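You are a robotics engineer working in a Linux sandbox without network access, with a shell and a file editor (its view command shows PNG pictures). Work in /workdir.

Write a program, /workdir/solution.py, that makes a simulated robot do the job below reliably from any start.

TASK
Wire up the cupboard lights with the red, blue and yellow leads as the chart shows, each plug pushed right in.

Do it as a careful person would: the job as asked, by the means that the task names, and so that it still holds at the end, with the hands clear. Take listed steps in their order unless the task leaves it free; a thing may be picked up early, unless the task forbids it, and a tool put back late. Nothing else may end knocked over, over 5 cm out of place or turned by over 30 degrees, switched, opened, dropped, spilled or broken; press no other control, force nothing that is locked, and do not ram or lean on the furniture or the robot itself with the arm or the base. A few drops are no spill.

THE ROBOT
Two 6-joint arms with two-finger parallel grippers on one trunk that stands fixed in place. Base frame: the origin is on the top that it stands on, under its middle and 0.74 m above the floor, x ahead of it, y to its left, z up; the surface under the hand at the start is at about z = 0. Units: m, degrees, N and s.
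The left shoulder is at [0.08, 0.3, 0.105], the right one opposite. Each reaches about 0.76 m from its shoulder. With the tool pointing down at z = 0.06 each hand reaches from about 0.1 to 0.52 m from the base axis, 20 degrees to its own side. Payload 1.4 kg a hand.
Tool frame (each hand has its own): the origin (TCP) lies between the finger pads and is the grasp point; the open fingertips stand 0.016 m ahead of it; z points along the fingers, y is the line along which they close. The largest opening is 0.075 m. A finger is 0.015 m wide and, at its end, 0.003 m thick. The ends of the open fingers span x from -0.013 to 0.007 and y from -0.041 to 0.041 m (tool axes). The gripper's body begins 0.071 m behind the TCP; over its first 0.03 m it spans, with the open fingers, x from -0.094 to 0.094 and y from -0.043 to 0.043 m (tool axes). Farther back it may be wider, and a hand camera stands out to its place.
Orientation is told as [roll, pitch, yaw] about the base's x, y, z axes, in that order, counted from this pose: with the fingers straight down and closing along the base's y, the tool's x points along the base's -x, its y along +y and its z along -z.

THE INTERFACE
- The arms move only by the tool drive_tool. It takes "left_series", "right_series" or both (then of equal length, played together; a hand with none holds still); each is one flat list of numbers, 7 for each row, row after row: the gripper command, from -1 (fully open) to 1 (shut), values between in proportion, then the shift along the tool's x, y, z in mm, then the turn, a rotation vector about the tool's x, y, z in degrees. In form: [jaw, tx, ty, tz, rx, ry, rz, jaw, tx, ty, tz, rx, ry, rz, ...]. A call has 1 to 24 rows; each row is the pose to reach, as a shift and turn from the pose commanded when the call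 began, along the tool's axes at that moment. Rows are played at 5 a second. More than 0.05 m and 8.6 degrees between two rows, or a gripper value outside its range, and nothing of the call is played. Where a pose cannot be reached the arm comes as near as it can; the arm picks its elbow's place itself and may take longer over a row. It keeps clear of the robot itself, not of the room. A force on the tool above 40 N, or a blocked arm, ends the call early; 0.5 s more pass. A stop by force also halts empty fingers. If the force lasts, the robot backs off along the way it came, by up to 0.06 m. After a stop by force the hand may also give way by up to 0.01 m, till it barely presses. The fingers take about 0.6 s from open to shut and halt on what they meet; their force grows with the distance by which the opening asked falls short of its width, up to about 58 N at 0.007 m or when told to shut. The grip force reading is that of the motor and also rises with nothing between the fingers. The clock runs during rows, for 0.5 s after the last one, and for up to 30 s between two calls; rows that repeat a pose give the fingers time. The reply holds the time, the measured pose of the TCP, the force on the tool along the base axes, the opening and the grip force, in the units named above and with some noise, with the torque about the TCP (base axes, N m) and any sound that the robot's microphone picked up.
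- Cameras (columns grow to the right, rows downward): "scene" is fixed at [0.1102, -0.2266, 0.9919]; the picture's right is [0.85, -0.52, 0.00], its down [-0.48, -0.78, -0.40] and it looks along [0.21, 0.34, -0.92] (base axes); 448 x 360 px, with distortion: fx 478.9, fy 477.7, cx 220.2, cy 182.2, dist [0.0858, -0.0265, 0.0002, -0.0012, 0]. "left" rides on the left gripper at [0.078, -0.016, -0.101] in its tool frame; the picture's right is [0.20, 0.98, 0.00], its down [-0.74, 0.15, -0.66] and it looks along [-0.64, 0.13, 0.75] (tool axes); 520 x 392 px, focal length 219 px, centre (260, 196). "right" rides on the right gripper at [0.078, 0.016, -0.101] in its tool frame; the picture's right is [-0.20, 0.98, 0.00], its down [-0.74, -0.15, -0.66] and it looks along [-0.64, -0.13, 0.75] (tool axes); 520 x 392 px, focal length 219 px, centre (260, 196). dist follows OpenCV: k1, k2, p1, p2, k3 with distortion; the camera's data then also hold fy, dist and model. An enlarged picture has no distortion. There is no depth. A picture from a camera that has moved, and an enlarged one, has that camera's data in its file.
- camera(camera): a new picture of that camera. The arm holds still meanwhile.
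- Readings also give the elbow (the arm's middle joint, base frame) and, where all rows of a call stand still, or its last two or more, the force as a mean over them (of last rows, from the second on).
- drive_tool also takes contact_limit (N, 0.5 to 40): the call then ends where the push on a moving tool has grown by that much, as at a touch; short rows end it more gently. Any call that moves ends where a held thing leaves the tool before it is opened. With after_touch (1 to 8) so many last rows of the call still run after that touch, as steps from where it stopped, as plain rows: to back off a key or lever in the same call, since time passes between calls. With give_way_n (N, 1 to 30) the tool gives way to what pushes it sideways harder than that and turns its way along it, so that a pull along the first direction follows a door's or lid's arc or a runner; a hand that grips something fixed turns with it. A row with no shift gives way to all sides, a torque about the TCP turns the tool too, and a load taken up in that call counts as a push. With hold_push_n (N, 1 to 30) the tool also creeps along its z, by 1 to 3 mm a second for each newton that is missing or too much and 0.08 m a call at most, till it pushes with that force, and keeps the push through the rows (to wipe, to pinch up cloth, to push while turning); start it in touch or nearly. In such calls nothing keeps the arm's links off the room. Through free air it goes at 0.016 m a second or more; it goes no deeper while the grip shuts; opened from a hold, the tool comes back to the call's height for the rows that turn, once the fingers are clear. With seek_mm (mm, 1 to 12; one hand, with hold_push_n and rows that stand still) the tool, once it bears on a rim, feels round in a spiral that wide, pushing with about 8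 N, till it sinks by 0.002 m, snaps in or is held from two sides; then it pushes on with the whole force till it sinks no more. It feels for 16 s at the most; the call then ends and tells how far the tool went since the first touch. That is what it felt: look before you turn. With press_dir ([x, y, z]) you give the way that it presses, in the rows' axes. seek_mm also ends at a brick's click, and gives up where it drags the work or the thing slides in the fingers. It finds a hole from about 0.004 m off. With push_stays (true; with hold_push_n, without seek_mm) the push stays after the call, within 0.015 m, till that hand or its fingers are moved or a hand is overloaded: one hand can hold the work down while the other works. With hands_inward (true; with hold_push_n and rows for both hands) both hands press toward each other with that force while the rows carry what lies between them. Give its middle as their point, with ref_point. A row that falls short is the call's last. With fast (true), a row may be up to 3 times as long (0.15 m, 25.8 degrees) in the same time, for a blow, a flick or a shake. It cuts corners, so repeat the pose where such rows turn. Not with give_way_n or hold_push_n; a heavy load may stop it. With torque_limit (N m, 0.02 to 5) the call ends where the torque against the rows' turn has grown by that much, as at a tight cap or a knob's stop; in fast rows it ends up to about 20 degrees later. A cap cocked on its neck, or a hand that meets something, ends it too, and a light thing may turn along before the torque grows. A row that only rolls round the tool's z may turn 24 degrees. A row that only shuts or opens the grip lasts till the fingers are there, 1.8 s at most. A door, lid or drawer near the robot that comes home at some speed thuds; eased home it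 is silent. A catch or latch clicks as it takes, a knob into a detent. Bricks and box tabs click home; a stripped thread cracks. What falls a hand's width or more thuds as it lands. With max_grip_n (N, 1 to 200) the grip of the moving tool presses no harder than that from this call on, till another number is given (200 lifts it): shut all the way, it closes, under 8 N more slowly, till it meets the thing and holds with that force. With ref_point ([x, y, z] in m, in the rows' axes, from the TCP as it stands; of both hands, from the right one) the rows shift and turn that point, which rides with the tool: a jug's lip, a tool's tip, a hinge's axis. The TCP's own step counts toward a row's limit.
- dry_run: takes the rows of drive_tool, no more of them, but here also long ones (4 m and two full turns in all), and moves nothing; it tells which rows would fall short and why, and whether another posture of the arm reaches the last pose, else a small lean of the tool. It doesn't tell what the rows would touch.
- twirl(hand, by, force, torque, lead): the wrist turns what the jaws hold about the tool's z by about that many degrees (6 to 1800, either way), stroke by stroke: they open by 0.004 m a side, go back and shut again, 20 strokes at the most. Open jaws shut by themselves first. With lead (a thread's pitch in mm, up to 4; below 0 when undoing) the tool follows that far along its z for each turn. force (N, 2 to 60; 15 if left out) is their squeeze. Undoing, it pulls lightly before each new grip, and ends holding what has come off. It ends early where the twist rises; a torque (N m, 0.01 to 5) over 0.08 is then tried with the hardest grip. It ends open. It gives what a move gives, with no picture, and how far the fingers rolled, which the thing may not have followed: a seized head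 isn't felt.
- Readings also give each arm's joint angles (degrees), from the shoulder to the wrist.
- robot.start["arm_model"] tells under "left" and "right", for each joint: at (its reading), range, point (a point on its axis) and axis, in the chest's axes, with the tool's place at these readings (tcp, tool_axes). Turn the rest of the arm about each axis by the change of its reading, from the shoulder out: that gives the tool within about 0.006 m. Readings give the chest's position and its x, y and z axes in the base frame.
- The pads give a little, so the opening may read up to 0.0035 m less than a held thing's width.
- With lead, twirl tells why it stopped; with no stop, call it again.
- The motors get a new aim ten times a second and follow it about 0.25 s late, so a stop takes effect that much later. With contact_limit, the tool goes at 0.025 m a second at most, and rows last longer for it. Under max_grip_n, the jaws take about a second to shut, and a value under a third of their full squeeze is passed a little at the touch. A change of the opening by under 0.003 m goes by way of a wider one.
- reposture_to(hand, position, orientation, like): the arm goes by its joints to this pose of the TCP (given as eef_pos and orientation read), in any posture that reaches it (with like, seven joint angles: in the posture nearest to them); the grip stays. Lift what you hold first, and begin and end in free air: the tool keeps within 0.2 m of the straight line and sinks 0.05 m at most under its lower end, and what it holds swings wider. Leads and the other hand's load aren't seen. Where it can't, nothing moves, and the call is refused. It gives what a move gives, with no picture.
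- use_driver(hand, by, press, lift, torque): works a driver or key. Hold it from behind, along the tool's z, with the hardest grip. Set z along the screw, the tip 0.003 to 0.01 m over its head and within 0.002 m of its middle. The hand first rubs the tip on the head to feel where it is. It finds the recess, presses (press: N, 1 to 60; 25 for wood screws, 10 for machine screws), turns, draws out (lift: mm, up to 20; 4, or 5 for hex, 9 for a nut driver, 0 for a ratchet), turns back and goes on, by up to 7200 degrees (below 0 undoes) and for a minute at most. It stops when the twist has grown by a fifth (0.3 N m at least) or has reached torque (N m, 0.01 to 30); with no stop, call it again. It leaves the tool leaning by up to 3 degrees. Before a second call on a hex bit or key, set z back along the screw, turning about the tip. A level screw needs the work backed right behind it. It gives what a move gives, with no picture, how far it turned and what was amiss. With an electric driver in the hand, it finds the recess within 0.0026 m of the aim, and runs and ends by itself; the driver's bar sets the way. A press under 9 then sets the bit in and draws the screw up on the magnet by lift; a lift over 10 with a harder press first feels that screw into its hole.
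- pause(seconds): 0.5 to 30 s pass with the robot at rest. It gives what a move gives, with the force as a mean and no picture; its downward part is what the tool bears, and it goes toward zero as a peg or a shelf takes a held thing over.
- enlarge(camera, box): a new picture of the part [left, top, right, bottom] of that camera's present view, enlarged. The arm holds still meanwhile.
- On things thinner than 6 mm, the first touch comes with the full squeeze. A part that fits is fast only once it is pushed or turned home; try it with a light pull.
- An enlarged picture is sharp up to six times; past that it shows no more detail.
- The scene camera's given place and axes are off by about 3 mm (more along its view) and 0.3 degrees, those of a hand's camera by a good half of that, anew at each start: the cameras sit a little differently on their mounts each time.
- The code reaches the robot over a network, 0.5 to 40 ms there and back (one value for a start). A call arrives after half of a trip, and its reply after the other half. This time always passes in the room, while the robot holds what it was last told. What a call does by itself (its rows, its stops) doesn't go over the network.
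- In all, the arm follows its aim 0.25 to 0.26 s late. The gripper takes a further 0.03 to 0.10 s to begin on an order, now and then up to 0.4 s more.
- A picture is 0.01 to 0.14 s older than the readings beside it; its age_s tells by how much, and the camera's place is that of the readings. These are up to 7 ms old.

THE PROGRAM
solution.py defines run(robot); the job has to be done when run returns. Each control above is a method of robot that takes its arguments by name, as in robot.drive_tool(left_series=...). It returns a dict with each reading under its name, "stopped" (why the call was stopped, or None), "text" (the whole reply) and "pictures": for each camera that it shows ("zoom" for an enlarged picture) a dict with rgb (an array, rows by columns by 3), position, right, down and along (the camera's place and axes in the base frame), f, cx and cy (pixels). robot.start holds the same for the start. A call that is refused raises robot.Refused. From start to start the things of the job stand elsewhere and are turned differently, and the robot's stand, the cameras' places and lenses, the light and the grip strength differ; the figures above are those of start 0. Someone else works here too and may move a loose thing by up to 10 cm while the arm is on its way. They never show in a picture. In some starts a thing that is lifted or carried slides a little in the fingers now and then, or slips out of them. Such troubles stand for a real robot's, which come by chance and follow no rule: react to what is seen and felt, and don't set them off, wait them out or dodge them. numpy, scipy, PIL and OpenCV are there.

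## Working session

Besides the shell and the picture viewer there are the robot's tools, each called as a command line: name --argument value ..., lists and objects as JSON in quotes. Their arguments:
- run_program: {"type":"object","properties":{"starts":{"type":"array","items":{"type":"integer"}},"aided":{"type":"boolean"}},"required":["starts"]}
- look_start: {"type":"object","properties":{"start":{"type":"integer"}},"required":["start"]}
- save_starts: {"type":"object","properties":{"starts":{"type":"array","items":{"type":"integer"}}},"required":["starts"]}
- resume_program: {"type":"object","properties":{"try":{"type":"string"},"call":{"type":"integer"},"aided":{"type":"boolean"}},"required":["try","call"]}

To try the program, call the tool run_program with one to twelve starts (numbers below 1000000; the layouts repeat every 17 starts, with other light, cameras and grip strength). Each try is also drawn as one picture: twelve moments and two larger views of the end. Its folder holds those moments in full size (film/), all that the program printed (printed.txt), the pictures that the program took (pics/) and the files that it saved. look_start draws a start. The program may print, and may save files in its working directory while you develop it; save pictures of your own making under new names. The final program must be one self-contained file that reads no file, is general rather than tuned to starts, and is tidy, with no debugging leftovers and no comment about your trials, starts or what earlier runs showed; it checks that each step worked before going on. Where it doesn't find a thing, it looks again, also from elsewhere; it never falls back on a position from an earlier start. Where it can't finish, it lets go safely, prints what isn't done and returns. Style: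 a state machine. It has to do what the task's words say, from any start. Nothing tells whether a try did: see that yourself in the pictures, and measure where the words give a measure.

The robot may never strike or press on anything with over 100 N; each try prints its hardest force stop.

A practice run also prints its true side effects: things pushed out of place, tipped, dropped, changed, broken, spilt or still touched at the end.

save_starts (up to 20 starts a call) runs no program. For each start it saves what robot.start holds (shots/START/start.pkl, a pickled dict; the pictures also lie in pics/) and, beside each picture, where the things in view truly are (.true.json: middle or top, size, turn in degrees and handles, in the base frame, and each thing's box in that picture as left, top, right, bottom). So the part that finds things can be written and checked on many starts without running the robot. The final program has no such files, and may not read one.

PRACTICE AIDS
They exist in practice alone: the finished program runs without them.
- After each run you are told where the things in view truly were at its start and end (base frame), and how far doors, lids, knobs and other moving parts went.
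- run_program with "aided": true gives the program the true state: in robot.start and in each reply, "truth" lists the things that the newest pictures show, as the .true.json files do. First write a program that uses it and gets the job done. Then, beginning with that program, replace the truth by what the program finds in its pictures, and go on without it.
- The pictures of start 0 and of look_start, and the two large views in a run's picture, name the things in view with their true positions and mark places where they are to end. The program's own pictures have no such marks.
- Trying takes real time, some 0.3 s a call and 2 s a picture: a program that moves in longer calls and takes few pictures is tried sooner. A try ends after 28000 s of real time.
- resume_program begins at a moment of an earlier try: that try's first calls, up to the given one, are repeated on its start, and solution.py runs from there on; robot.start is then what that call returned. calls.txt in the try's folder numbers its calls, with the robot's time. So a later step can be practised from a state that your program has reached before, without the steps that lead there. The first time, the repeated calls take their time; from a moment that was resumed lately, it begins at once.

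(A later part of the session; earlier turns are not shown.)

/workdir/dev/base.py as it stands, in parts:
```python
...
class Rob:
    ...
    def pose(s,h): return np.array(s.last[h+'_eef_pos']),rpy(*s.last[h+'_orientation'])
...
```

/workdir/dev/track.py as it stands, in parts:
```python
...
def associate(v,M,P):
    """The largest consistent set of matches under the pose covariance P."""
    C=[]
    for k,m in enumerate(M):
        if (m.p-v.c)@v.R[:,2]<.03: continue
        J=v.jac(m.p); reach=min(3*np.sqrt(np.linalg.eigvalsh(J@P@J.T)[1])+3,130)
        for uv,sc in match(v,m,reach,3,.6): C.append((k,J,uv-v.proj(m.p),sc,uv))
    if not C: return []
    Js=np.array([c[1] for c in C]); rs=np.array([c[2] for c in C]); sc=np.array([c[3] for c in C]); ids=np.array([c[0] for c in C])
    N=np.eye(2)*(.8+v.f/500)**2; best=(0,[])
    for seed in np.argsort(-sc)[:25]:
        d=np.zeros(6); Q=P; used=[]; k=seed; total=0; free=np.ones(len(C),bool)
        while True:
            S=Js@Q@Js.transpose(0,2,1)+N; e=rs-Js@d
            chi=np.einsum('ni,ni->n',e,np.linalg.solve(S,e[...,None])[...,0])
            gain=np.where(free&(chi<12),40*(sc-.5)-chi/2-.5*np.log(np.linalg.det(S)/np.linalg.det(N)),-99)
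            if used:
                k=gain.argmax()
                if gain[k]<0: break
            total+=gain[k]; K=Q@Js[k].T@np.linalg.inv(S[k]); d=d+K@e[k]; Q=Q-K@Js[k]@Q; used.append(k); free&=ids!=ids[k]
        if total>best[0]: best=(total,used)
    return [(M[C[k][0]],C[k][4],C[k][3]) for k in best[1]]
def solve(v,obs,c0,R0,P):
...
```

```bash
cd /workdir; mkdir -p src; cat > src/a_geom.py <<'EOF'
import cv2
import numpy as np
from scipy.spatial.transform import Rotation

MM = 1e-3
DEG = np.pi / 180
X, Y, Z = np.eye(3)
HANDS = ("left", "right")


# ---------------------------------------------------------------- geometry

def turn(vector):
    return cv2.Rodrigues(np.asarray(vector, float))[0]


def turn_vector(matrix):
    return Rotation.from_matrix(matrix).as_rotvec()


def skew(v):
    return np.array([[0, -v[2], v[1]], [v[2], 0, -v[0]], [-v[1], v[0], 0]])


def norm(v):
    return np.linalg.norm(v, axis=-1)


def wrap(angle):
    return (angle + np.pi) % (2 * np.pi) - np.pi


def spread(shift, angle):
    """Covariance of a pose with these standard deviations."""
    return np.diag(np.r_[np.ones(3) * shift, np.ones(3) * angle] ** 2)


def pointing(yaw=0.0, pitch=0.0, roll=0.0):
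    """Tool axes, counted from fingers straight down; a negative pitch points them ahead."""
    return turn(Z * yaw) @ turn(Y * pitch) @ turn(X * roll) @ np.diag([-1.0, 1.0, -1.0])


class Pose:
    """A place p and axes R. A step is a shift and a turn about p, both in the outer frame."""

    def __init__(self, p, R=np.eye(3)):
        self.p, self.R = np.array(p, float), np.array(R, float)

    def __matmul__(self, other):
        if isinstance(other, Pose):
            return Pose(self.p + self.R @ other.p, self.R @ other.R)
        return self.p + np.asarray(other, float) @ self.R.T

    def inverse(self):
        return Pose(-self.p @ self.R, self.R.T)

    def shifted(self, shift):
        return Pose(self.p + shift, self.R)

    def stepped(self, step):
        return Pose(self.p + step[:3], turn(step[3:]) @ self.R)

    def step_to(self, other):
        return np.r_[other.p - self.p, turn_vector(other.R @ self.R.T)]

    @property
    def heading(self):
        return np.arctan2(self.R[1, 0], self.R[0, 0])


class View:
    """A picture and the pose of the camera that took it."""

    def __init__(self, picture, pose):
        self.rgb = picture["rgb"].astype(np.float32)
        self.gray = self.rgb.mean(axis=2)
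        self.f = picture["f"]
        self.centre = np.array([picture["cx"], picture["cy"]])
        self.size = np.array(self.gray.shape[::-1])
        self.pose = pose

    def depth(self, points):
        return (points - self.pose.p) @ self.pose.R[:, 2]

    def project(self, points):
        d = (points - self.pose.p) @ self.pose.R
        return self.centre + self.f * d[..., :2] / np.maximum(d[..., 2:], MM)

    def hit(self, pixels, height):
        """Where the rays of these pixels meet a level plane; far away where they don't."""
        flat = (np.asarray(pixels, float) - self.centre) / self.f
        rays = np.concatenate([flat, np.ones_like(flat[..., :1])], axis=-1) @ self.pose.R.T
        return self.pose.p + rays * (height - self.pose.p[2]) / np.minimum(rays[..., 2:], -1e-3)

    def sample(self, image, pixels):
        at = (pixels - 0.5).astype(np.float32)
        return cv2.remap(image, at[..., 0], at[..., 1], cv2.INTER_LINEAR, borderMode=cv2.BORDER_REPLICATE)

    def shows(self, pixels, margin=0):
        return np.all((pixels > margin) & (pixels < self.size - margin), axis=-1)

    def slope(self, point):
        """How a point's pixel changes as the point shifts."""
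        d = (point - self.pose.p) @ self.pose.R
        return self.f / d[2] * np.array([[1, 0, -d[0] / d[2]], [0, 1, -d[1] / d[2]]]) @ self.pose.R.T

    def camera_slope(self, point):
        """How a point's pixel changes as the camera steps."""
        slope = self.slope(point)
        return np.hstack([-slope, slope @ skew(point - self.pose.p)])


def camera_pose(picture):
    axes = np.array([picture["right"], picture["down"], picture["along"]], float).T
    return Pose(picture["position"], Rotation.from_matrix(axes).as_matrix())

EOF
cat > src/b_board.py <<'EOF'

# ---------------------------------------------------------------- the board
# All planning is done in the board's frame: x = 0 is the plane of the socket faces, +x leads
# into the sockets, y runs along the board to the left and z = 0 is the bench. Sizes are in mm.

SOCKET_HEIGHT = 29.0
SOCKETS = {
    "light A IN": 234.0, "light A LINK": 198.0, "driver OUT": 87.0, "switch IN": -81.0,
    "switch AUX": -113.0, "switch OUT": -145.0, "light B IN": -199.0, "light B LINK": -235.0,
}
CHART = (
    ("red", "driver OUT", "switch IN"),
    ("blue", "switch OUT", "light B IN"),
    ("yellow", "light B LINK", "light A IN"),
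)
BOARD_BOXES = np.array([  # lowest and highest corner of the plank and of what stands on it
    [[-3, -260, 0], [103, 260, 18]],
    [[0, 180, 18], [90, 252, 43]],
    [[0, 64, 18], [60, 144, 47]],
    [[0, -161, 18], [48, -65, 43]],
    [[0, -253, 18], [90, -181, 43]],
]) * MM
DOTS = 10  # per mm, in the drawings of the marks


def socket_place(name):
    return np.array([0.0, SOCKETS[name], SOCKET_HEIGHT]) * MM


def arc(x, y, rx, ry, start, end):
    angles = np.linspace(start, end, 17) * DEG
    return list(zip(x + rx * np.cos(angles), y + ry * np.sin(angles)))


def stem(x):
    return [(x, -0.2), (x, 1.2)]


LETTERS = {  # width and strokes, in letter heights
    "A": (1.050, [[(.1, -.1), (.49, 1)], [(.56, 1), (.95, -.1)], [(.3, .335), (.75, .335)]]),
    "B": (1.050, [stem(.2), [(.2, .93), *arc(.58, .725, .24, .205, 90, -90), (.2, .52)],
                  [*arc(.62, .295, .26, .225, 90, -90), (.2, .07)]]),
    "C": (1.050, [arc(.56, .5, .4, .43, 35, 325)]),
    "H": (1.050, [stem(.2), stem(.85), [(.2, .51), (.85, .51)]]),
    "I": (0.404, [stem(.2)]),
    "K": (1.050, [stem(.2), [(.28, .42), (.98, 1.12)], [(.48, .55), (1, -.1)]]),
    "L": (0.888, [[(.2, 1.2), (.2, .07), (.76, .07)]]),
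    "N": (1.050, [stem(.19), stem(.86), [(.25, 1), (.8, 0)]]),
    "O": (1.131, [arc(.565, .5, .4, .43, 0, 360)]),
    "S": (0.969, [arc(.48, .73, .29, .2, 20, 270) + arc(.49, .29, .32, .22, 90, -165)]),
    "T": (0.888, [[(.444, -.2), (.444, .93)], [(.1, .93), (.79, .93)]]),
    "U": (1.050, [[(.19, 1.2), *arc(.525, .38, .335, .31, 180, 360), (.86, 1.2)]]),
    "W": (1.372, [[(.08, 1.1), (.35, 0), (.686, .95), (1.02, 0), (1.29, 1.1)]]),
    "X": (0.969, [[(.06, -.1), (.87, 1.1)], [(.1, 1.1), (.91, -.1)]]),
}


def draw_word(word, height):
    size = height * DOTS
    length = sum(LETTERS[c][0] for c in word) * size
    image = np.zeros((int(size + 4 * DOTS), int(length + 2 * DOTS)), np.uint8)
    middle = (np.array(image.shape[::-1]) - 1) / 2
    pen = middle + [-length / 2, size / 2]
    for letter in word:
        width, strokes = LETTERS[letter]
        lines = [np.round((np.array(s) * [size, -size] + pen) * 16).astype(np.int32) for s in strokes]
        cv2.polylines(image, lines, False, 255, round(0.18 * size), cv2.LINE_AA, 4)
        pen = pen + [width * size, 0]
    band = np.clip(size / 2 + 0.5 - abs(np.arange(len(image)) - middle[1]), 0, 1)
    return image * band[:, None] / 255


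def grid(half):
    steps = (np.arange(2 * half * DOTS) + 0.5) / DOTS - half
    return np.meshgrid(steps, -steps)


def draw_disc(radius, half):
    return np.clip((radius - np.hypot(*grid(half))) * DOTS + 0.5, 0, 1)


class Mark:
    """A flat pattern on the board, on a top face or (up = Z) on a socket face."""

    def __init__(self, place, image, up=X):
        self.place = np.array(place, float) * MM
        self.image = image.astype(np.float32)
        self.right, self.up = -Y, up

    def find(self, view, reach, least, most=1):
        """Pixels within reach of the expected one that look like the mark, with their scores."""
        sight = view.pose.p - self.place
        expected = view.project(self.place)
        if (sight @ np.cross(self.right, self.up) < 0.22 * norm(sight)
                or view.depth(self.place) < 30 * MM or not view.shows(expected, -reach)):
            return []
        scale = norm(view.project(self.place + MM * np.array([self.right, self.up])) - expected)
        extent = np.array(self.image.shape[::-1]) / DOTS
        if min(extent * scale) < 4.5:
            return []
        size = np.clip(np.round(extent * scale * (1.5 if reach < 12 else 1)), 7, 90).astype(int)
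        pitch = extent / size
        blur = 0.9 * DOTS / scale
        pattern = cv2.GaussianBlur(self.image, (0, 0), blur[0], sigmaY=blur[1], borderType=cv2.BORDER_REPLICATE)
        pattern = cv2.resize(pattern, tuple(size), interpolation=cv2.INTER_AREA)
        border = (np.minimum(reach / scale, 1.3 * reach / scale[0]) / pitch).astype(int) + 2
        across, down = ((np.arange(n + 2 * b) + 0.5 - n / 2 - b) * d for n, b, d in zip(size, border, pitch))
        pixels = view.project(self.place + MM * (across[None, :, None] * self.right - down[:, None, None] * self.up))
        score = cv2.matchTemplate(view.sample(view.gray, pixels), pattern, cv2.TM_CCOEFF_NORMED)
        seen, (w, h) = view.shows(pixels), size - 1
        whole = seen[:-h, :-w] & seen[h:, :-w] & seen[:-h, w:] & seen[h:, w:]
        whole = cv2.erode(whole.astype(np.uint8), np.ones((3, 3)), borderValue=0) > 0
        peaks = whole & (score > least) & (score == cv2.dilate(score, np.ones((5, 5))))
        found = []
        for i, j in sorted(zip(*np.nonzero(peaks)), key=lambda at: -score[at])[:most]:
            offset = (np.array([j, i]) + summit(score[i - 1:i + 2, j - 1:j + 2]) - border) * pitch * MM
            found.append((view.project(self.place + offset[0] * self.right - offset[1] * self.up), score[i, j]))
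        return found


def summit(n):
    """Where a 3 by 3 block of values peaks, from its middle."""
    n = n.astype(float)
    mixed = (n[2, 2] + n[0, 0] - n[0, 2] - n[2, 0]) / 4
    curve = np.array([[n[1, 2] + n[1, 0] - 2 * n[1, 1], mixed], [mixed, n[2, 1] + n[0, 1] - 2 * n[1, 1]]])
    slope = np.array([n[1, 2] - n[1, 0], n[2, 1] - n[0, 1]]) / 2
    return np.clip(-np.linalg.solve(curve - 1e-6 * np.eye(2), slope), -1, 1)


def board_marks():
    marks = [Mark((9.7, 87.2, 46.6), draw_word("OUT", 6.95)), Mark((33.65, -145.8, 42.6), -draw_disc(7.8, 10))]
    words = [("IN", 8.7, (9.7, -80.7, 42.6)), ("AUX", 6.85, (9.7, -112.7, 42.6)),
             ("OUT", 6.95, (9.7, -144.7, 42.6)), ("SWITCH", 5.4, (33.7, -114.1, 42.6))]
    for lamp, y in (("A", 216.0), ("B", -217.0)):
        words += [("IN", 8.7, (9.7, y + 18.3, 42.6)), ("LI", 7.95, (9.7, y - 9.45, 42.6)),
                  ("NK", 7.95, (9.7, y - 23.1, 42.6)), (lamp, 15.2, (56.6, y + 0.2, 38.9))]
    marks += [Mark(place, -draw_word(word, height)) for word, height, place in words]
    hole, rim = draw_disc(3.2, 6), draw_disc(3.9, 6) - draw_disc(3.2, 6)
    looks = {"light": -hole - 0.3 * rim, "switch": -hole + 0.3 * rim, "driver": rim - 0.2 * hole}
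    marks += [Mark((0, y, SOCKET_HEIGHT), looks[name.split()[0]], Z) for name, y in SOCKETS.items()]
    across, up = grid(3)
    marks += [Mark((x, y, 46.4), (across * side > 0) & (up * end > 0))  # corners of the driver's label
              for side, y in ((1, 139.05), (-1, 70.75)) for end, x in ((1, 23.25), (-1, 53.6))]
    return marks


MARKS = board_marks()


def consistent_matches(view, doubt):
    """The best set of matches that a single camera pose explains, and its score."""
    found = []
    for index, mark in enumerate(MARKS):
        if view.depth(mark.place) > 30 * MM:
            slope = view.camera_slope(mark.place)
            reach = min(3 * np.sqrt(np.linalg.eigvalsh(slope @ doubt @ slope.T)[1]) + 3, 130)
            found += [(index, slope, pixel, pixel - view.project(mark.place), score)
                      for pixel, score in mark.find(view, reach, 0.6, 3)]
    if not found:
        return [], 0
    ids, slopes, pixels, errors, scores = map(np.array, zip(*found))
    noise = np.eye(2) * (0.8 + view.f / 500) ** 2
    best, best_total = [], 0
    for k in np.argsort(-scores)[:25]:
        step, rest, chosen, total, free = np.zeros(6), doubt, [], 0, np.ones(len(ids), bool)
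        while True:
            scatter = slopes @ rest @ slopes.transpose(0, 2, 1) + noise
            misses = errors - slopes @ step
            odd = np.einsum("ni,ni->n", misses, np.linalg.solve(scatter, misses[..., None])[..., 0])
            worth = 40 * (scores - 0.5) - odd / 2 - np.log(np.linalg.det(scatter) / np.linalg.det(noise)) / 2
            worth[~free | (odd > 12)] = -99
            if chosen:
                k = worth.argmax()
                if worth[k] < 0:
                    break
            gain = rest @ slopes[k].T @ np.linalg.inv(scatter[k])
            step, rest = step + gain @ misses[k], rest - gain @ slopes[k] @ rest
            chosen.append(k)
            total += worth[k]
            free &= ids != ids[k]
        if total > best_total:
            best, best_total = chosen, total
    return [(MARKS[ids[k]], pixels[k]) for k in best], best_total


def fit_camera(view, matches, expected, doubt):
    """Moves the view's camera to explain the matches; returns their information and gradient."""
    prior = np.linalg.inv(doubt)
    for tolerance in (400, 400, 9, 9, 9, 9):
        information, gradient = np.zeros((6, 6)), np.zeros(6)
        for mark, pixel in matches:
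            slope, miss = view.camera_slope(mark.place), pixel - view.project(mark.place)
            variance = 0.15 ** 2 + (view.f * 0.04 * MM / norm(mark.place - view.pose.p)) ** 2
            weight = 1 / (variance + miss @ miss / tolerance)
            information += weight * slope.T @ slope
            gradient += weight * slope.T @ miss
        step = np.linalg.solve(information + prior, gradient - prior @ expected.step_to(view.pose))
        view.pose = view.pose.stepped(step)
    return information, gradient - information @ step


def sight_board(view, doubt, fewest=4):
    """Corrects the view's pose by the board's marks. Returns what fit_camera does, or None."""
    expected = view.pose
    matches, _ = consistent_matches(view, doubt)
    zoom = max(1, view.f / 400)
    for reach in (4, 2):
        if len(matches) < fewest:
            break
        fit_camera(view, matches, expected, doubt)
        matches = [(mark, pixel) for mark in MARKS for pixel, _ in mark.find(view, reach * zoom, 0.78)]
    if len(matches) >= fewest:
        result = fit_camera(view, matches, expected, doubt)
        view.marks = sum(norm(pixel - view.project(mark.place)) < 0.8 * zoom for mark, pixel in matches)
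        if view.marks >= fewest:
            return result
    view.pose = expected
    return None

EOF
cat > /tmp/t.py <<'EOF'
import sys,json; sys.path.insert(0,'dev')
from ba0 import *
ALL=pickle.load(open('/tmp/all.pkl','rb'))
# crops of plugs in zoomed views
out=[]
for v in ALL:
    if v.f<400 or len(v.obs)<5: continue
    im=v.rgb.astype(int); mx=im.max(2); mn=im.min(2); r,g,b=im[...,0],im[...,1],im[...,2]
    for m in((r-np.maximum(g,b))>.45*mx+8,(b-r)>.45*mx+8,((np.minimum(r,g)-b)>.55*mx+8)):
        d=cv2.distanceTransform(m.astype(np.uint8),cv2.DIST_L2,5); y,x=np.unravel_index(d.argmax(),d.shape)
        if d.max()>13 and 70<x<v.W-70 and 70<y<v.H-70: out.append((d.max(),v.rgb[y-70:y+70,x-70:x+70][::-1,::-1]))
out.sort(key=lambda a:-a[0]); print(len(out))
ims=[cv2.resize(o[1],(420,420),interpolation=cv2.INTER_CUBIC) for o in out[:8]]
cv2.imwrite('v/a.png',np.vstack([np.hstack(ims[:4]),np.hstack(ims[4:8])])[...,::-1])
EOF
python3 /tmp/t.py
```

```text
20
```

View /workdir/v/a.png

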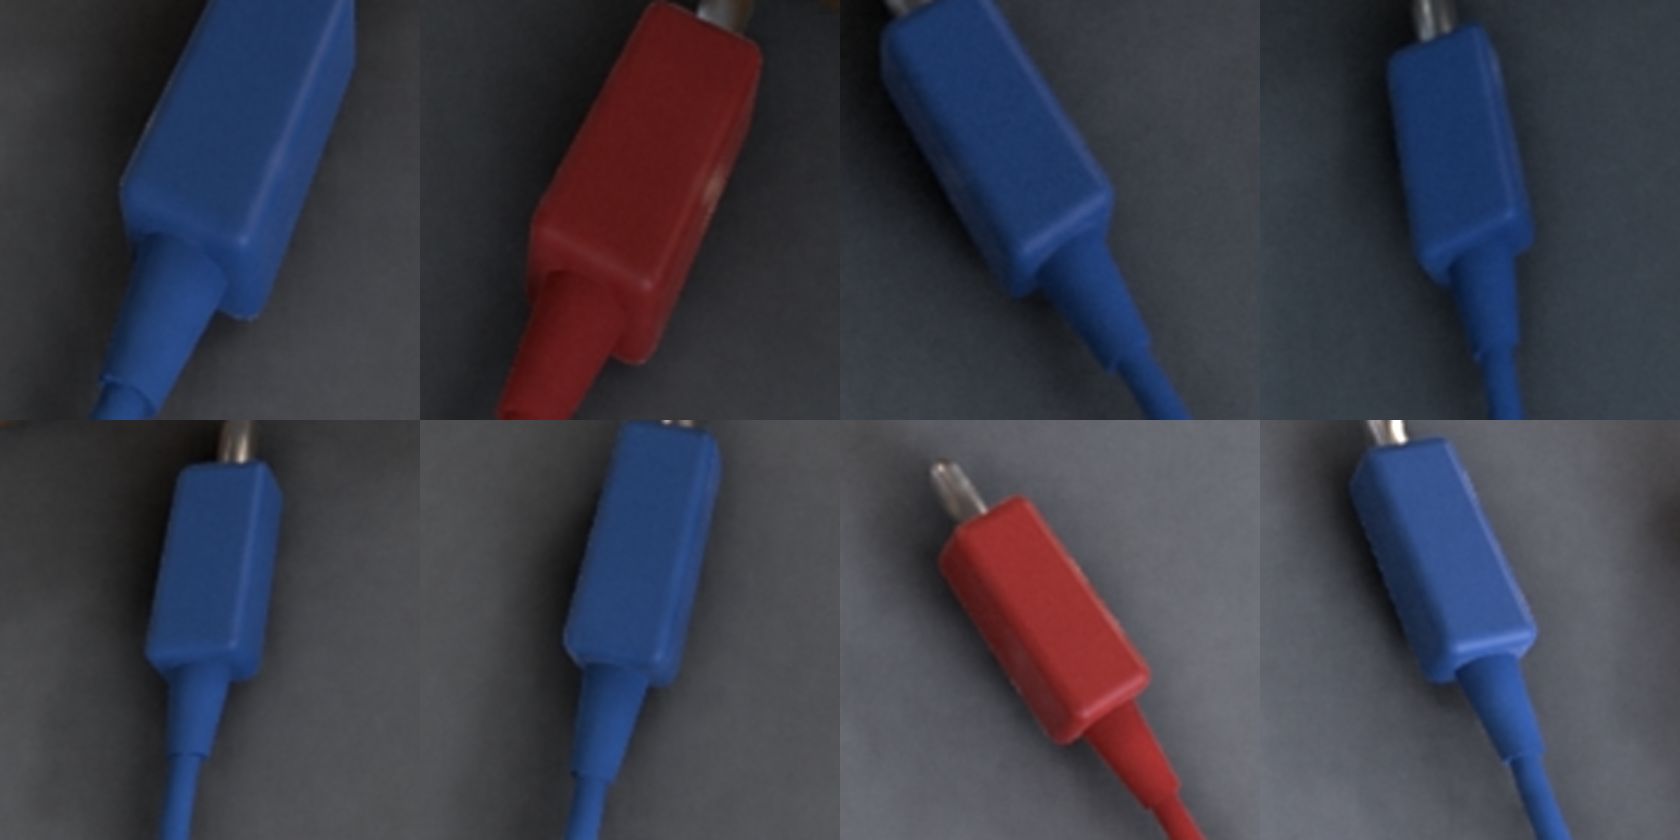

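```bash
cd /workdir; cat > src/c_plug.py <<'EOF'

# ---------------------------------------------------------------- the plugs
# A plug's frame lies in the middle of the body's front face, with x along the pin.

PLUG_WIDTH, PLUG_LENGTH, PLUG_ROUNDING = 13.0 * MM, 26.0 * MM, 1.5 * MM
PIN_LENGTH = 10.0 * MM
BOOT_LENGTH, BOOT_RADII = 14.0 * MM, (4.6 * MM, 2.8 * MM)
COLOURS = ("red", "blue", "yellow")


def tint(view, colour):
    """How strongly each pixel has the colour, and the mask of those that have it."""
    if colour not in view.tints:
        grey = np.median((view.rgb[::4, ::4] + 4) / (view.gray[::4, ::4, None] + 4), axis=(0, 1))
        r, g, b = cv2.split(cv2.GaussianBlur(view.rgb / np.clip(grey, 0.85, 1.15).astype(np.float32), (0, 0), 0.6))
        if colour == "red":
            strength = r - (g + b) / 2
            mask = (strength > 0.5 * r + 5) & (g - b < 0.15 * r + 3)
        elif colour == "blue":
            strength = b - r
            mask = (strength > 0.45 * b + 6) & (b > 1.25 * g)
        else:
            strength = (r + g) / 2 - b
            mask = (g - b > 0.62 * g + 5) & (g > 0.68 * r) & (g < 1.05 * r)
        view.tints[colour] = strength, mask.astype(np.float32)
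    return view.tints[colour]


def plug_outline(view, plug):
    """Points on the plug's outline: their places, pixels, outward normals and part (0 body, 1 boot)."""
    side = PLUG_WIDTH / 2 - PLUG_ROUNDING
    corners = plug @ [(x, y, z) for x in (-PLUG_ROUNDING, PLUG_ROUNDING - PLUG_LENGTH)
                      for y in (-side, side) for z in (-side, side)]
    pixels = view.project(corners)
    hull = cv2.convexHull(pixels.astype(np.float32), returnPoints=False).ravel()
    scale = view.f / view.depth(corners[0])
    boot = plug @ [(-PLUG_LENGTH, 0, 0), (-PLUG_LENGTH - BOOT_LENGTH, 0, 0)]
    edges = [(corners[[i, j]], (PLUG_ROUNDING,) * 2, 0) for i, j in zip(hull, np.roll(hull, -1))]
    edges += [(boot, BOOT_RADII, 1), (boot[::-1], BOOT_RADII[::-1], 1)]
    pieces = []
    for ends, radii, part in edges:
        along = np.diff(view.project(ends), axis=0)[0]
        count = int(np.clip(norm(along) / scale / (0.7 * MM), 1, 40))
        share = (np.arange(count) + 0.5) / count
        places = ends[0] + share[:, None] * (ends[1] - ends[0])
        normal = np.array([along[1], -along[0]]) / (norm(along) + 1e-9)
        sight = (view.project(places) - view.centre) @ normal / view.f
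        reach = np.interp(share, (0, 1), radii) * view.f / view.depth(places) * np.hypot(1, sight)
        pieces.append((places, view.project(places) + reach[:, None] * normal, np.tile(normal, (count, 1)),
                       np.full(count, part)))
    places, outline, normals, parts = map(np.concatenate, zip(*pieces))
    shapes = [cv2.convexHull(outline[parts == part].astype(np.float32)) for part in (1, 0)]
    free = np.array([cv2.pointPolygonTest(shapes[part], tuple(pixel), True) < -1.2 * MM * scale
                     for pixel, part in zip(outline, parts)])
    return places[free], outline[free], normals[free], parts[free]


def search_plug(view, colour, guesses, reach):
    """The guess, shifted across the line of sight by up to reach, whose outline fits the colour best."""
    mask = tint(view, colour)[1]
    steps = np.arange(-reach, reach + 1e-9, MM)
    shifts = np.stack(np.meshgrid(steps, steps), axis=-1).reshape(-1, 2)
    best = (-1, None)
    for guess in guesses:
        _, outline, normals, _ = plug_outline(view, guess)
        scale = view.f / view.depth(guess.p)
        pixels = outline[None, ::2] + scale * shifts[:, None]
        gap = normals[::2] * max(1.2 * MM * scale, 1)
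        score = ((view.sample(mask, pixels - gap) - view.sample(mask, pixels + gap)) * view.shows(pixels)).mean(axis=1)
        if score.max() > best[0]:
            best = (score.max(), guess.shifted(view.pose.R[:, :2] @ shifts[score.argmax()]))
    return best


def outline_misses(view, colour, plug, reach):
    """The outline's points that meet an edge of the colour, and how far outside that edge lies."""
    strength, mask = tint(view, colour)
    places, outline, normals, parts = plug_outline(view, plug)
    scale = view.f / view.depth(plug.p)
    reach = max(reach * scale, 2.5)
    steps = np.arange(-reach - 2, reach + 2.01, 0.25)
    pixels = outline[:, None] + steps[None, :, None] * normals[:, None]
    profile, inside = view.sample(strength, pixels), view.sample(mask, pixels)
    drop = profile[:, :-16] - profile[:, 16:]
    at = (drop * (inside[:, :-16] > 0.5) * (inside[:, 16:] < 0.5)).argmax(axis=1)
    rows = np.arange(len(at))
    window = profile[rows[:, None], at[:, None] + np.arange(17)]
    height = np.maximum(drop[rows, at], 1e-3)
    share = np.clip((window - window[:, -1:]) / height[:, None], 0, 1)
    misses = steps[at] + 0.25 * (share.sum(axis=1) - 0.5)
    met = (inside[rows, at] > 0.5) & (inside[rows, at + 16] < 0.5) & (height > 6) & view.shows(outline, reach)
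    return places, outline, normals, parts, misses, met


def fit_plug(view, colour, start, expected, doubt):
    """Fits a plug's outline to the picture. Returns its pose, covariance and the share that fits."""
    plug, prior = start, np.linalg.inv(doubt)
    for reach in np.array([2.5, 2, 1.5, 1, 0.7, 0.7, 0.7]) * MM:
        places, outline, normals, parts, misses, met = outline_misses(view, colour, plug, reach)
        scale = view.f / view.depth(plug.p)
        slopes = normals @ view.slope(plug @ (-X * PLUG_LENGTH / 2))
        slopes = (view.f * normals @ view.pose.R[:, :2].T
                  - np.outer(((outline - view.centre) * normals).sum(axis=1), view.pose.R[:, 2])) / view.depth(places)[:, None]
        slopes = np.hstack([slopes, np.cross(places - plug.p, slopes)])
        noise = max(0.25 * reach * scale, 0.5)
        weights = met / (noise ** 2 + misses ** 2) / (1 + misses ** 2 / (2 * noise) ** 2) / 3
        information = prior + slopes.T @ (weights[:, None] * slopes)
        plug = plug.stepped(np.linalg.solve(information, slopes.T @ (weights * misses) - prior @ expected.step_to(plug)))
    good = met & (abs(misses) < max(0.4 * MM * scale, 0.8))
    return plug, np.linalg.inv(information), good.mean()


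def lying(place, heading):
    return Pose([place[0], place[1], PLUG_WIDTH / 2], turn(Z * heading))


LYING_DOUBT = np.diag(np.r_[20 * MM, 20 * MM, 0.5 * MM, 4 * DEG, 1.5 * DEG, 30 * DEG] ** 2)


def find_plugs(view, colour):
    """The plugs of a colour that lie on the bench, as (pose, share of the outline that fits)."""
    mask = cv2.morphologyEx(tint(view, colour)[1], cv2.MORPH_CLOSE, np.ones((3, 3))).astype(np.uint8)
    thickness = cv2.distanceTransform(mask, cv2.DIST_L2, 5)
    rows, columns = np.nonzero((thickness > 1.9) & (thickness == cv2.dilate(thickness, np.ones((5, 5)))))
    places = view.hit(np.c_[columns, rows] + 0.5, PLUG_WIDTH / 2)
    radii = thickness[rows, columns] * view.depth(places) / view.f
    plugs, tried = [], []
    for k in np.argsort(-radii):
        place = places[k]
        if (not 4.5 * MM < radii[k] < 13 * MM or not -0.33 < place[0] < 0.16 or abs(place[1]) > 0.42
                or any(norm(place - other) < 16 * MM for other in tried)):
            continue
        tried.append(place)
        guesses = [lying(place + turn(Z * heading) @ X * PLUG_LENGTH / 2, heading) for heading in np.arange(0, 360, 15) * DEG]
        score, guess = search_plug(view, colour, guesses, 7 * MM)
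        if score > 0.4:
            start = lying(view.hit(view.project(guess.p), PLUG_WIDTH / 2), guess.heading)
            plug, _, share = fit_plug(view, colour, start, start, LYING_DOUBT)
            if share > 0.4 and all(norm(plug.p - other.p) > 8 * MM for other, _ in plugs):
                plugs.append((plug, share))
    return plugs

EOF
sed -i 's/^        self.pose = pose$/        self.pose = pose\n        self.marks = 0\n        self.tints = {}/' src/a_geom.py
cat > dev/lib.py <<'EOF'
import glob,pickle,sys,time,json
exec(''.join(open(f).read() for f in sorted(glob.glob('/workdir/src/[a-y]_*.py'))),globals())
np.set_printoptions(precision=2,suppress=True,linewidth=200)
def draw_plug(im,view,plug,colour=None,k=1):
    if colour: pl,o,n,parts,mis,met=outline_misses(view,colour,plug,.7*MM)
    else: pl,o,n,parts=plug_outline(view,plug); met=np.ones(len(o),bool)
    for p,m in zip(o,met): cv2.circle(im,tuple(np.round((p*k-.5)*16).astype(int)),12,(0,255,0) if m else (255,0,255),-1,cv2.LINE_AA,4)
    p=view.project(plug@(X*PIN_LENGTH)); cv2.drawMarker(im,tuple(np.round(p*k-.5).astype(int)),(0,255,255),cv2.MARKER_CROSS,6)
def tile(ims,cols,out='v/a.png'):
    ims=list(ims)
    while len(ims)%cols: ims.append(ims[0]*0)
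    cv2.imwrite(out,np.vstack([np.hstack(ims[i:i+cols]) for i in range(0,len(ims),cols)])[...,::-1])
def label(im,t):
    im=np.ascontiguousarray(im[::-1,::-1]); cv2.putText(im,str(t),(4,16),0,.55,(0,255,0),1); return im
EOF
cat > dev/plugcal.py <<'EOF'
import sys; sys.path.insert(0,'dev')
import ba0,pickle
OLD=pickle.load(open('/tmp/all.pkl','rb'))
import lib; from lib import *
S=[]; ims=[]
for o in OLD:
    if len(o.obs)<7 or o.cam=='scene': continue
    v=View(dict(rgb=o.rgb,f=o.f,cx=o.cx,cy=o.cy),Pose(o.c,o.R))
    if sight_board(v,spread(3*MM,1*DEG)) is None: print('no board'); continue
    t=time.time()
    im=o.rgb.copy(); n=0
    for c in COLOURS:
        for p,sh in find_plugs(v,c):
            S.append((o.run,v,c,p,sh)); draw_plug(im,v,p,c); n+=1
    if n>=3: ims.append(label(im,'%s %.1f'%(o.run,time.time()-t)))
tile(ims[::max(1,len(ims)//12)][:12],4)
G={}
for run,v,c,p,sh in S:
    for k in G:
        if k[:2]==(run,c) and norm(G[k][0][1].p-p.p)<.012: G[k].append((v,p,sh)); break
    else: G[(run,c,len(G))]=[(v,p,sh)]
for k,g in G.items():
    a=np.array([[*(p.p*1000),p.heading/DEG,sh] for v,p,sh in g]); print(k,len(g),a.mean(0),a.std(0))
pickle.dump(G,open('/tmp/G.pkl','wb'))
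EOF
python3 dev/plugcal.py
```

```text
('005_start8', 'red', 0) 6 [ -44.83  189.16    6.4  -168.53    0.52] [ 0.65  1.53  0.15 15.04  0.11]
('005_start8', 'red', 1) 12 [-20.25 190.85   6.35   2.17   0.73] [0.66 1.51 0.07 2.54 0.07]
('005_start8', 'yellow', 2) 1 [ 37.49 324.69   6.29 -17.21   0.66] [0. 0. 0. 0. 0.]
('005_start8', 'red', 3) 8 [-86.38 -32.43   6.31 -45.13   0.7 ] [0.63 1.08 0.13 2.49 0.12]
('005_start8', 'blue', 4) 9 [-40.49 -99.07   6.37  -0.6    0.61] [0.65 0.87 0.09 0.68 0.08]
('005_start8', 'yellow', 5) 6 [ -77.13 -153.41    6.4   -14.67    0.65] [0.6  0.82 0.09 1.34 0.12]
('005_start8', 'blue', 6) 1 [ -71.05 -200.06    6.39  168.98    0.54] [0. 0. 0. 0. 0.]
('005_start8', 'blue', 7) 4 [ -63.9  -100.19    6.3  -178.4     0.53] [2.67 0.61 0.07 0.29 0.06]
('005_start8', 'blue', 8) 4 [ -46.14 -204.28    6.41  -13.71    0.65] [0.69 0.48 0.06 0.17 0.15]
('005_start8', 'yellow', 9) 1 [ -97.49 -146.97    6.49  162.29    0.54] [0. 0. 0. 0. 0.]
('005_start14', 'red', 10) 5 [-109.2   186.53    6.4  -157.05    0.58] [2.52 1.31 0.07 1.39 0.1 ]
('005_start14', 'red', 11) 7 [-82.   -37.16   6.34 -27.69   0.66] [1.46 1.06 0.09 2.26 0.12]
('005_start14', 'red', 12) 3 [-103.55  -25.82    6.45  153.84    0.6 ] [0.23 0.59 0.01 0.88 0.07]
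('005_start14', 'yellow', 13) 2 [-151.29  218.27    6.3    15.16    0.57] [0.12 0.84 0.01 0.39 0.07]
('005_start14', 'blue', 14) 12 [-28.38 -99.61   6.33 -15.07   0.7 ] [0.63 0.49 0.08 1.46 0.11]
('005_start14', 'red', 15) 1 [-86.21 193.06   6.32  17.19   0.59] [0. 0. 0. 0. 0.]
('005_start14', 'blue', 16) 1 [-52.5  -94.06   6.13 161.96   0.59] [0. 0. 0. 0. 0.]
('005_start14', 'yellow', 17) 2 [ -56.17 -262.77    6.31 -171.42    0.64] [0.11 0.6  0.07 0.19 0.04]
('005_start14', 'blue', 18) 5 [ -67.92 -197.4     6.4   -29.31    0.7 ] [0.66 0.47 0.02 1.8  0.14]
('005_start14', 'yellow', 19) 1 [ -31.16 -257.04    6.31   13.03    0.51] [0. 0. 0. 0. 0.]
('005_start1', 'red', 20) 3 [-64.76  77.28   6.3   24.58   0.73] [0.71 1.22 0.1  0.66 0.04]
('005_start1', 'red', 21) 3 [ -87.67   66.29    6.29 -154.39    0.62] [1.   1.09 0.11 2.71 0.06]
('005_start1', 'red', 22) 7 [ -63.8  -156.23    6.36  -26.6     0.69] [0.91 0.96 0.08 3.32 0.11]
('005_start1', 'blue', 23) 4 [ -61.8  -100.94    6.38    3.99    0.58] [0.86 1.43 0.03 3.93 0.06]
('005_start1', 'yellow', 24) 1 [-102.78  201.97    6.37 -154.26    0.48] [0. 0. 0. 0. 0.]
('005_start1', 'yellow', 25) 1 [  32.58 -268.      6.36    9.73    0.72] [0. 0. 0. 0. 0.]
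('005_start1', 'red', 26) 3 [ -85.83 -145.71    6.45  155.59    0.6 ] [0.33 0.22 0.01 0.75 0.07]
('005_start1', 'blue', 27) 4 [ -55.29 -204.64    6.44   -3.88    0.62] [0.64 0.68 0.04 0.93 0.15]
('005_start1', 'yellow', 28) 1 [   7.02 -270.43    6.48  176.94    0.57] [0. 0. 0. 0. 0.]
('005_start1', 'blue', 29) 1 [ -86.9  -104.42    6.46 -148.3     0.52] [0. 0. 0. 0. 0.]
('005_start1', 'blue', 30) 1 [ -80.77 -201.24    6.46  173.24    0.44] [0. 0. 0. 0. 0.]
('004_start3', 'yellow', 31) 4 [-41.88 252.14   6.33  -3.93   0.68] [0.22 0.67 0.1  3.53 0.07]
('004_start3', 'blue', 32) 1 [ -78.9    -3.73    6.22 -164.65    0.5 ] [0. 0. 0. 0. 0.]
('004_start3', 'blue', 33) 1 [ -44.18  -97.91    6.3  -176.73    0.44] [0. 0. 0. 0. 0.]
('004_start3', 'red', 34) 3 [ -77.8  -146.56    6.37  -15.22    0.79] [0.17 0.84 0.05 1.68 0.07]
('004_start3', 'red', 35) 3 [-117.91   84.31    6.41   30.96    0.68] [0.09 0.99 0.07 1.19 0.18]
('004_start3', 'blue', 36) 4 [-28.02 -97.29   6.39   1.89   0.75] [0.34 0.96 0.05 1.23 0.13]
('004_start3', 'blue', 37) 3 [-50.86   5.67   6.37  14.78   0.6 ] [0.69 1.85 0.08 1.82 0.14]
('004_start3', 'red', 38) 1 [-102.13 -138.65    6.5   163.72    0.53] [0. 0. 0. 0. 0.]
('004_start3', 'yellow', 39) 1 [-109.74 -238.37    6.42  -13.33    0.76] [0. 0. 0. 0. 0.]
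('003_start0', 'red', 40) 1 [ -39.72 -135.68    6.41  157.49    0.67] [0. 0. 0. 0. 0.]
('003_start0', 'yellow', 41) 1 [ -29.12 -236.46    6.37    3.61    0.59] [0. 0. 0. 0. 0.]
('003_start0', 'red', 42) 1 [ -16.43 -144.75    6.39  -24.26    0.7 ] [0. 0. 0. 0. 0.]
```

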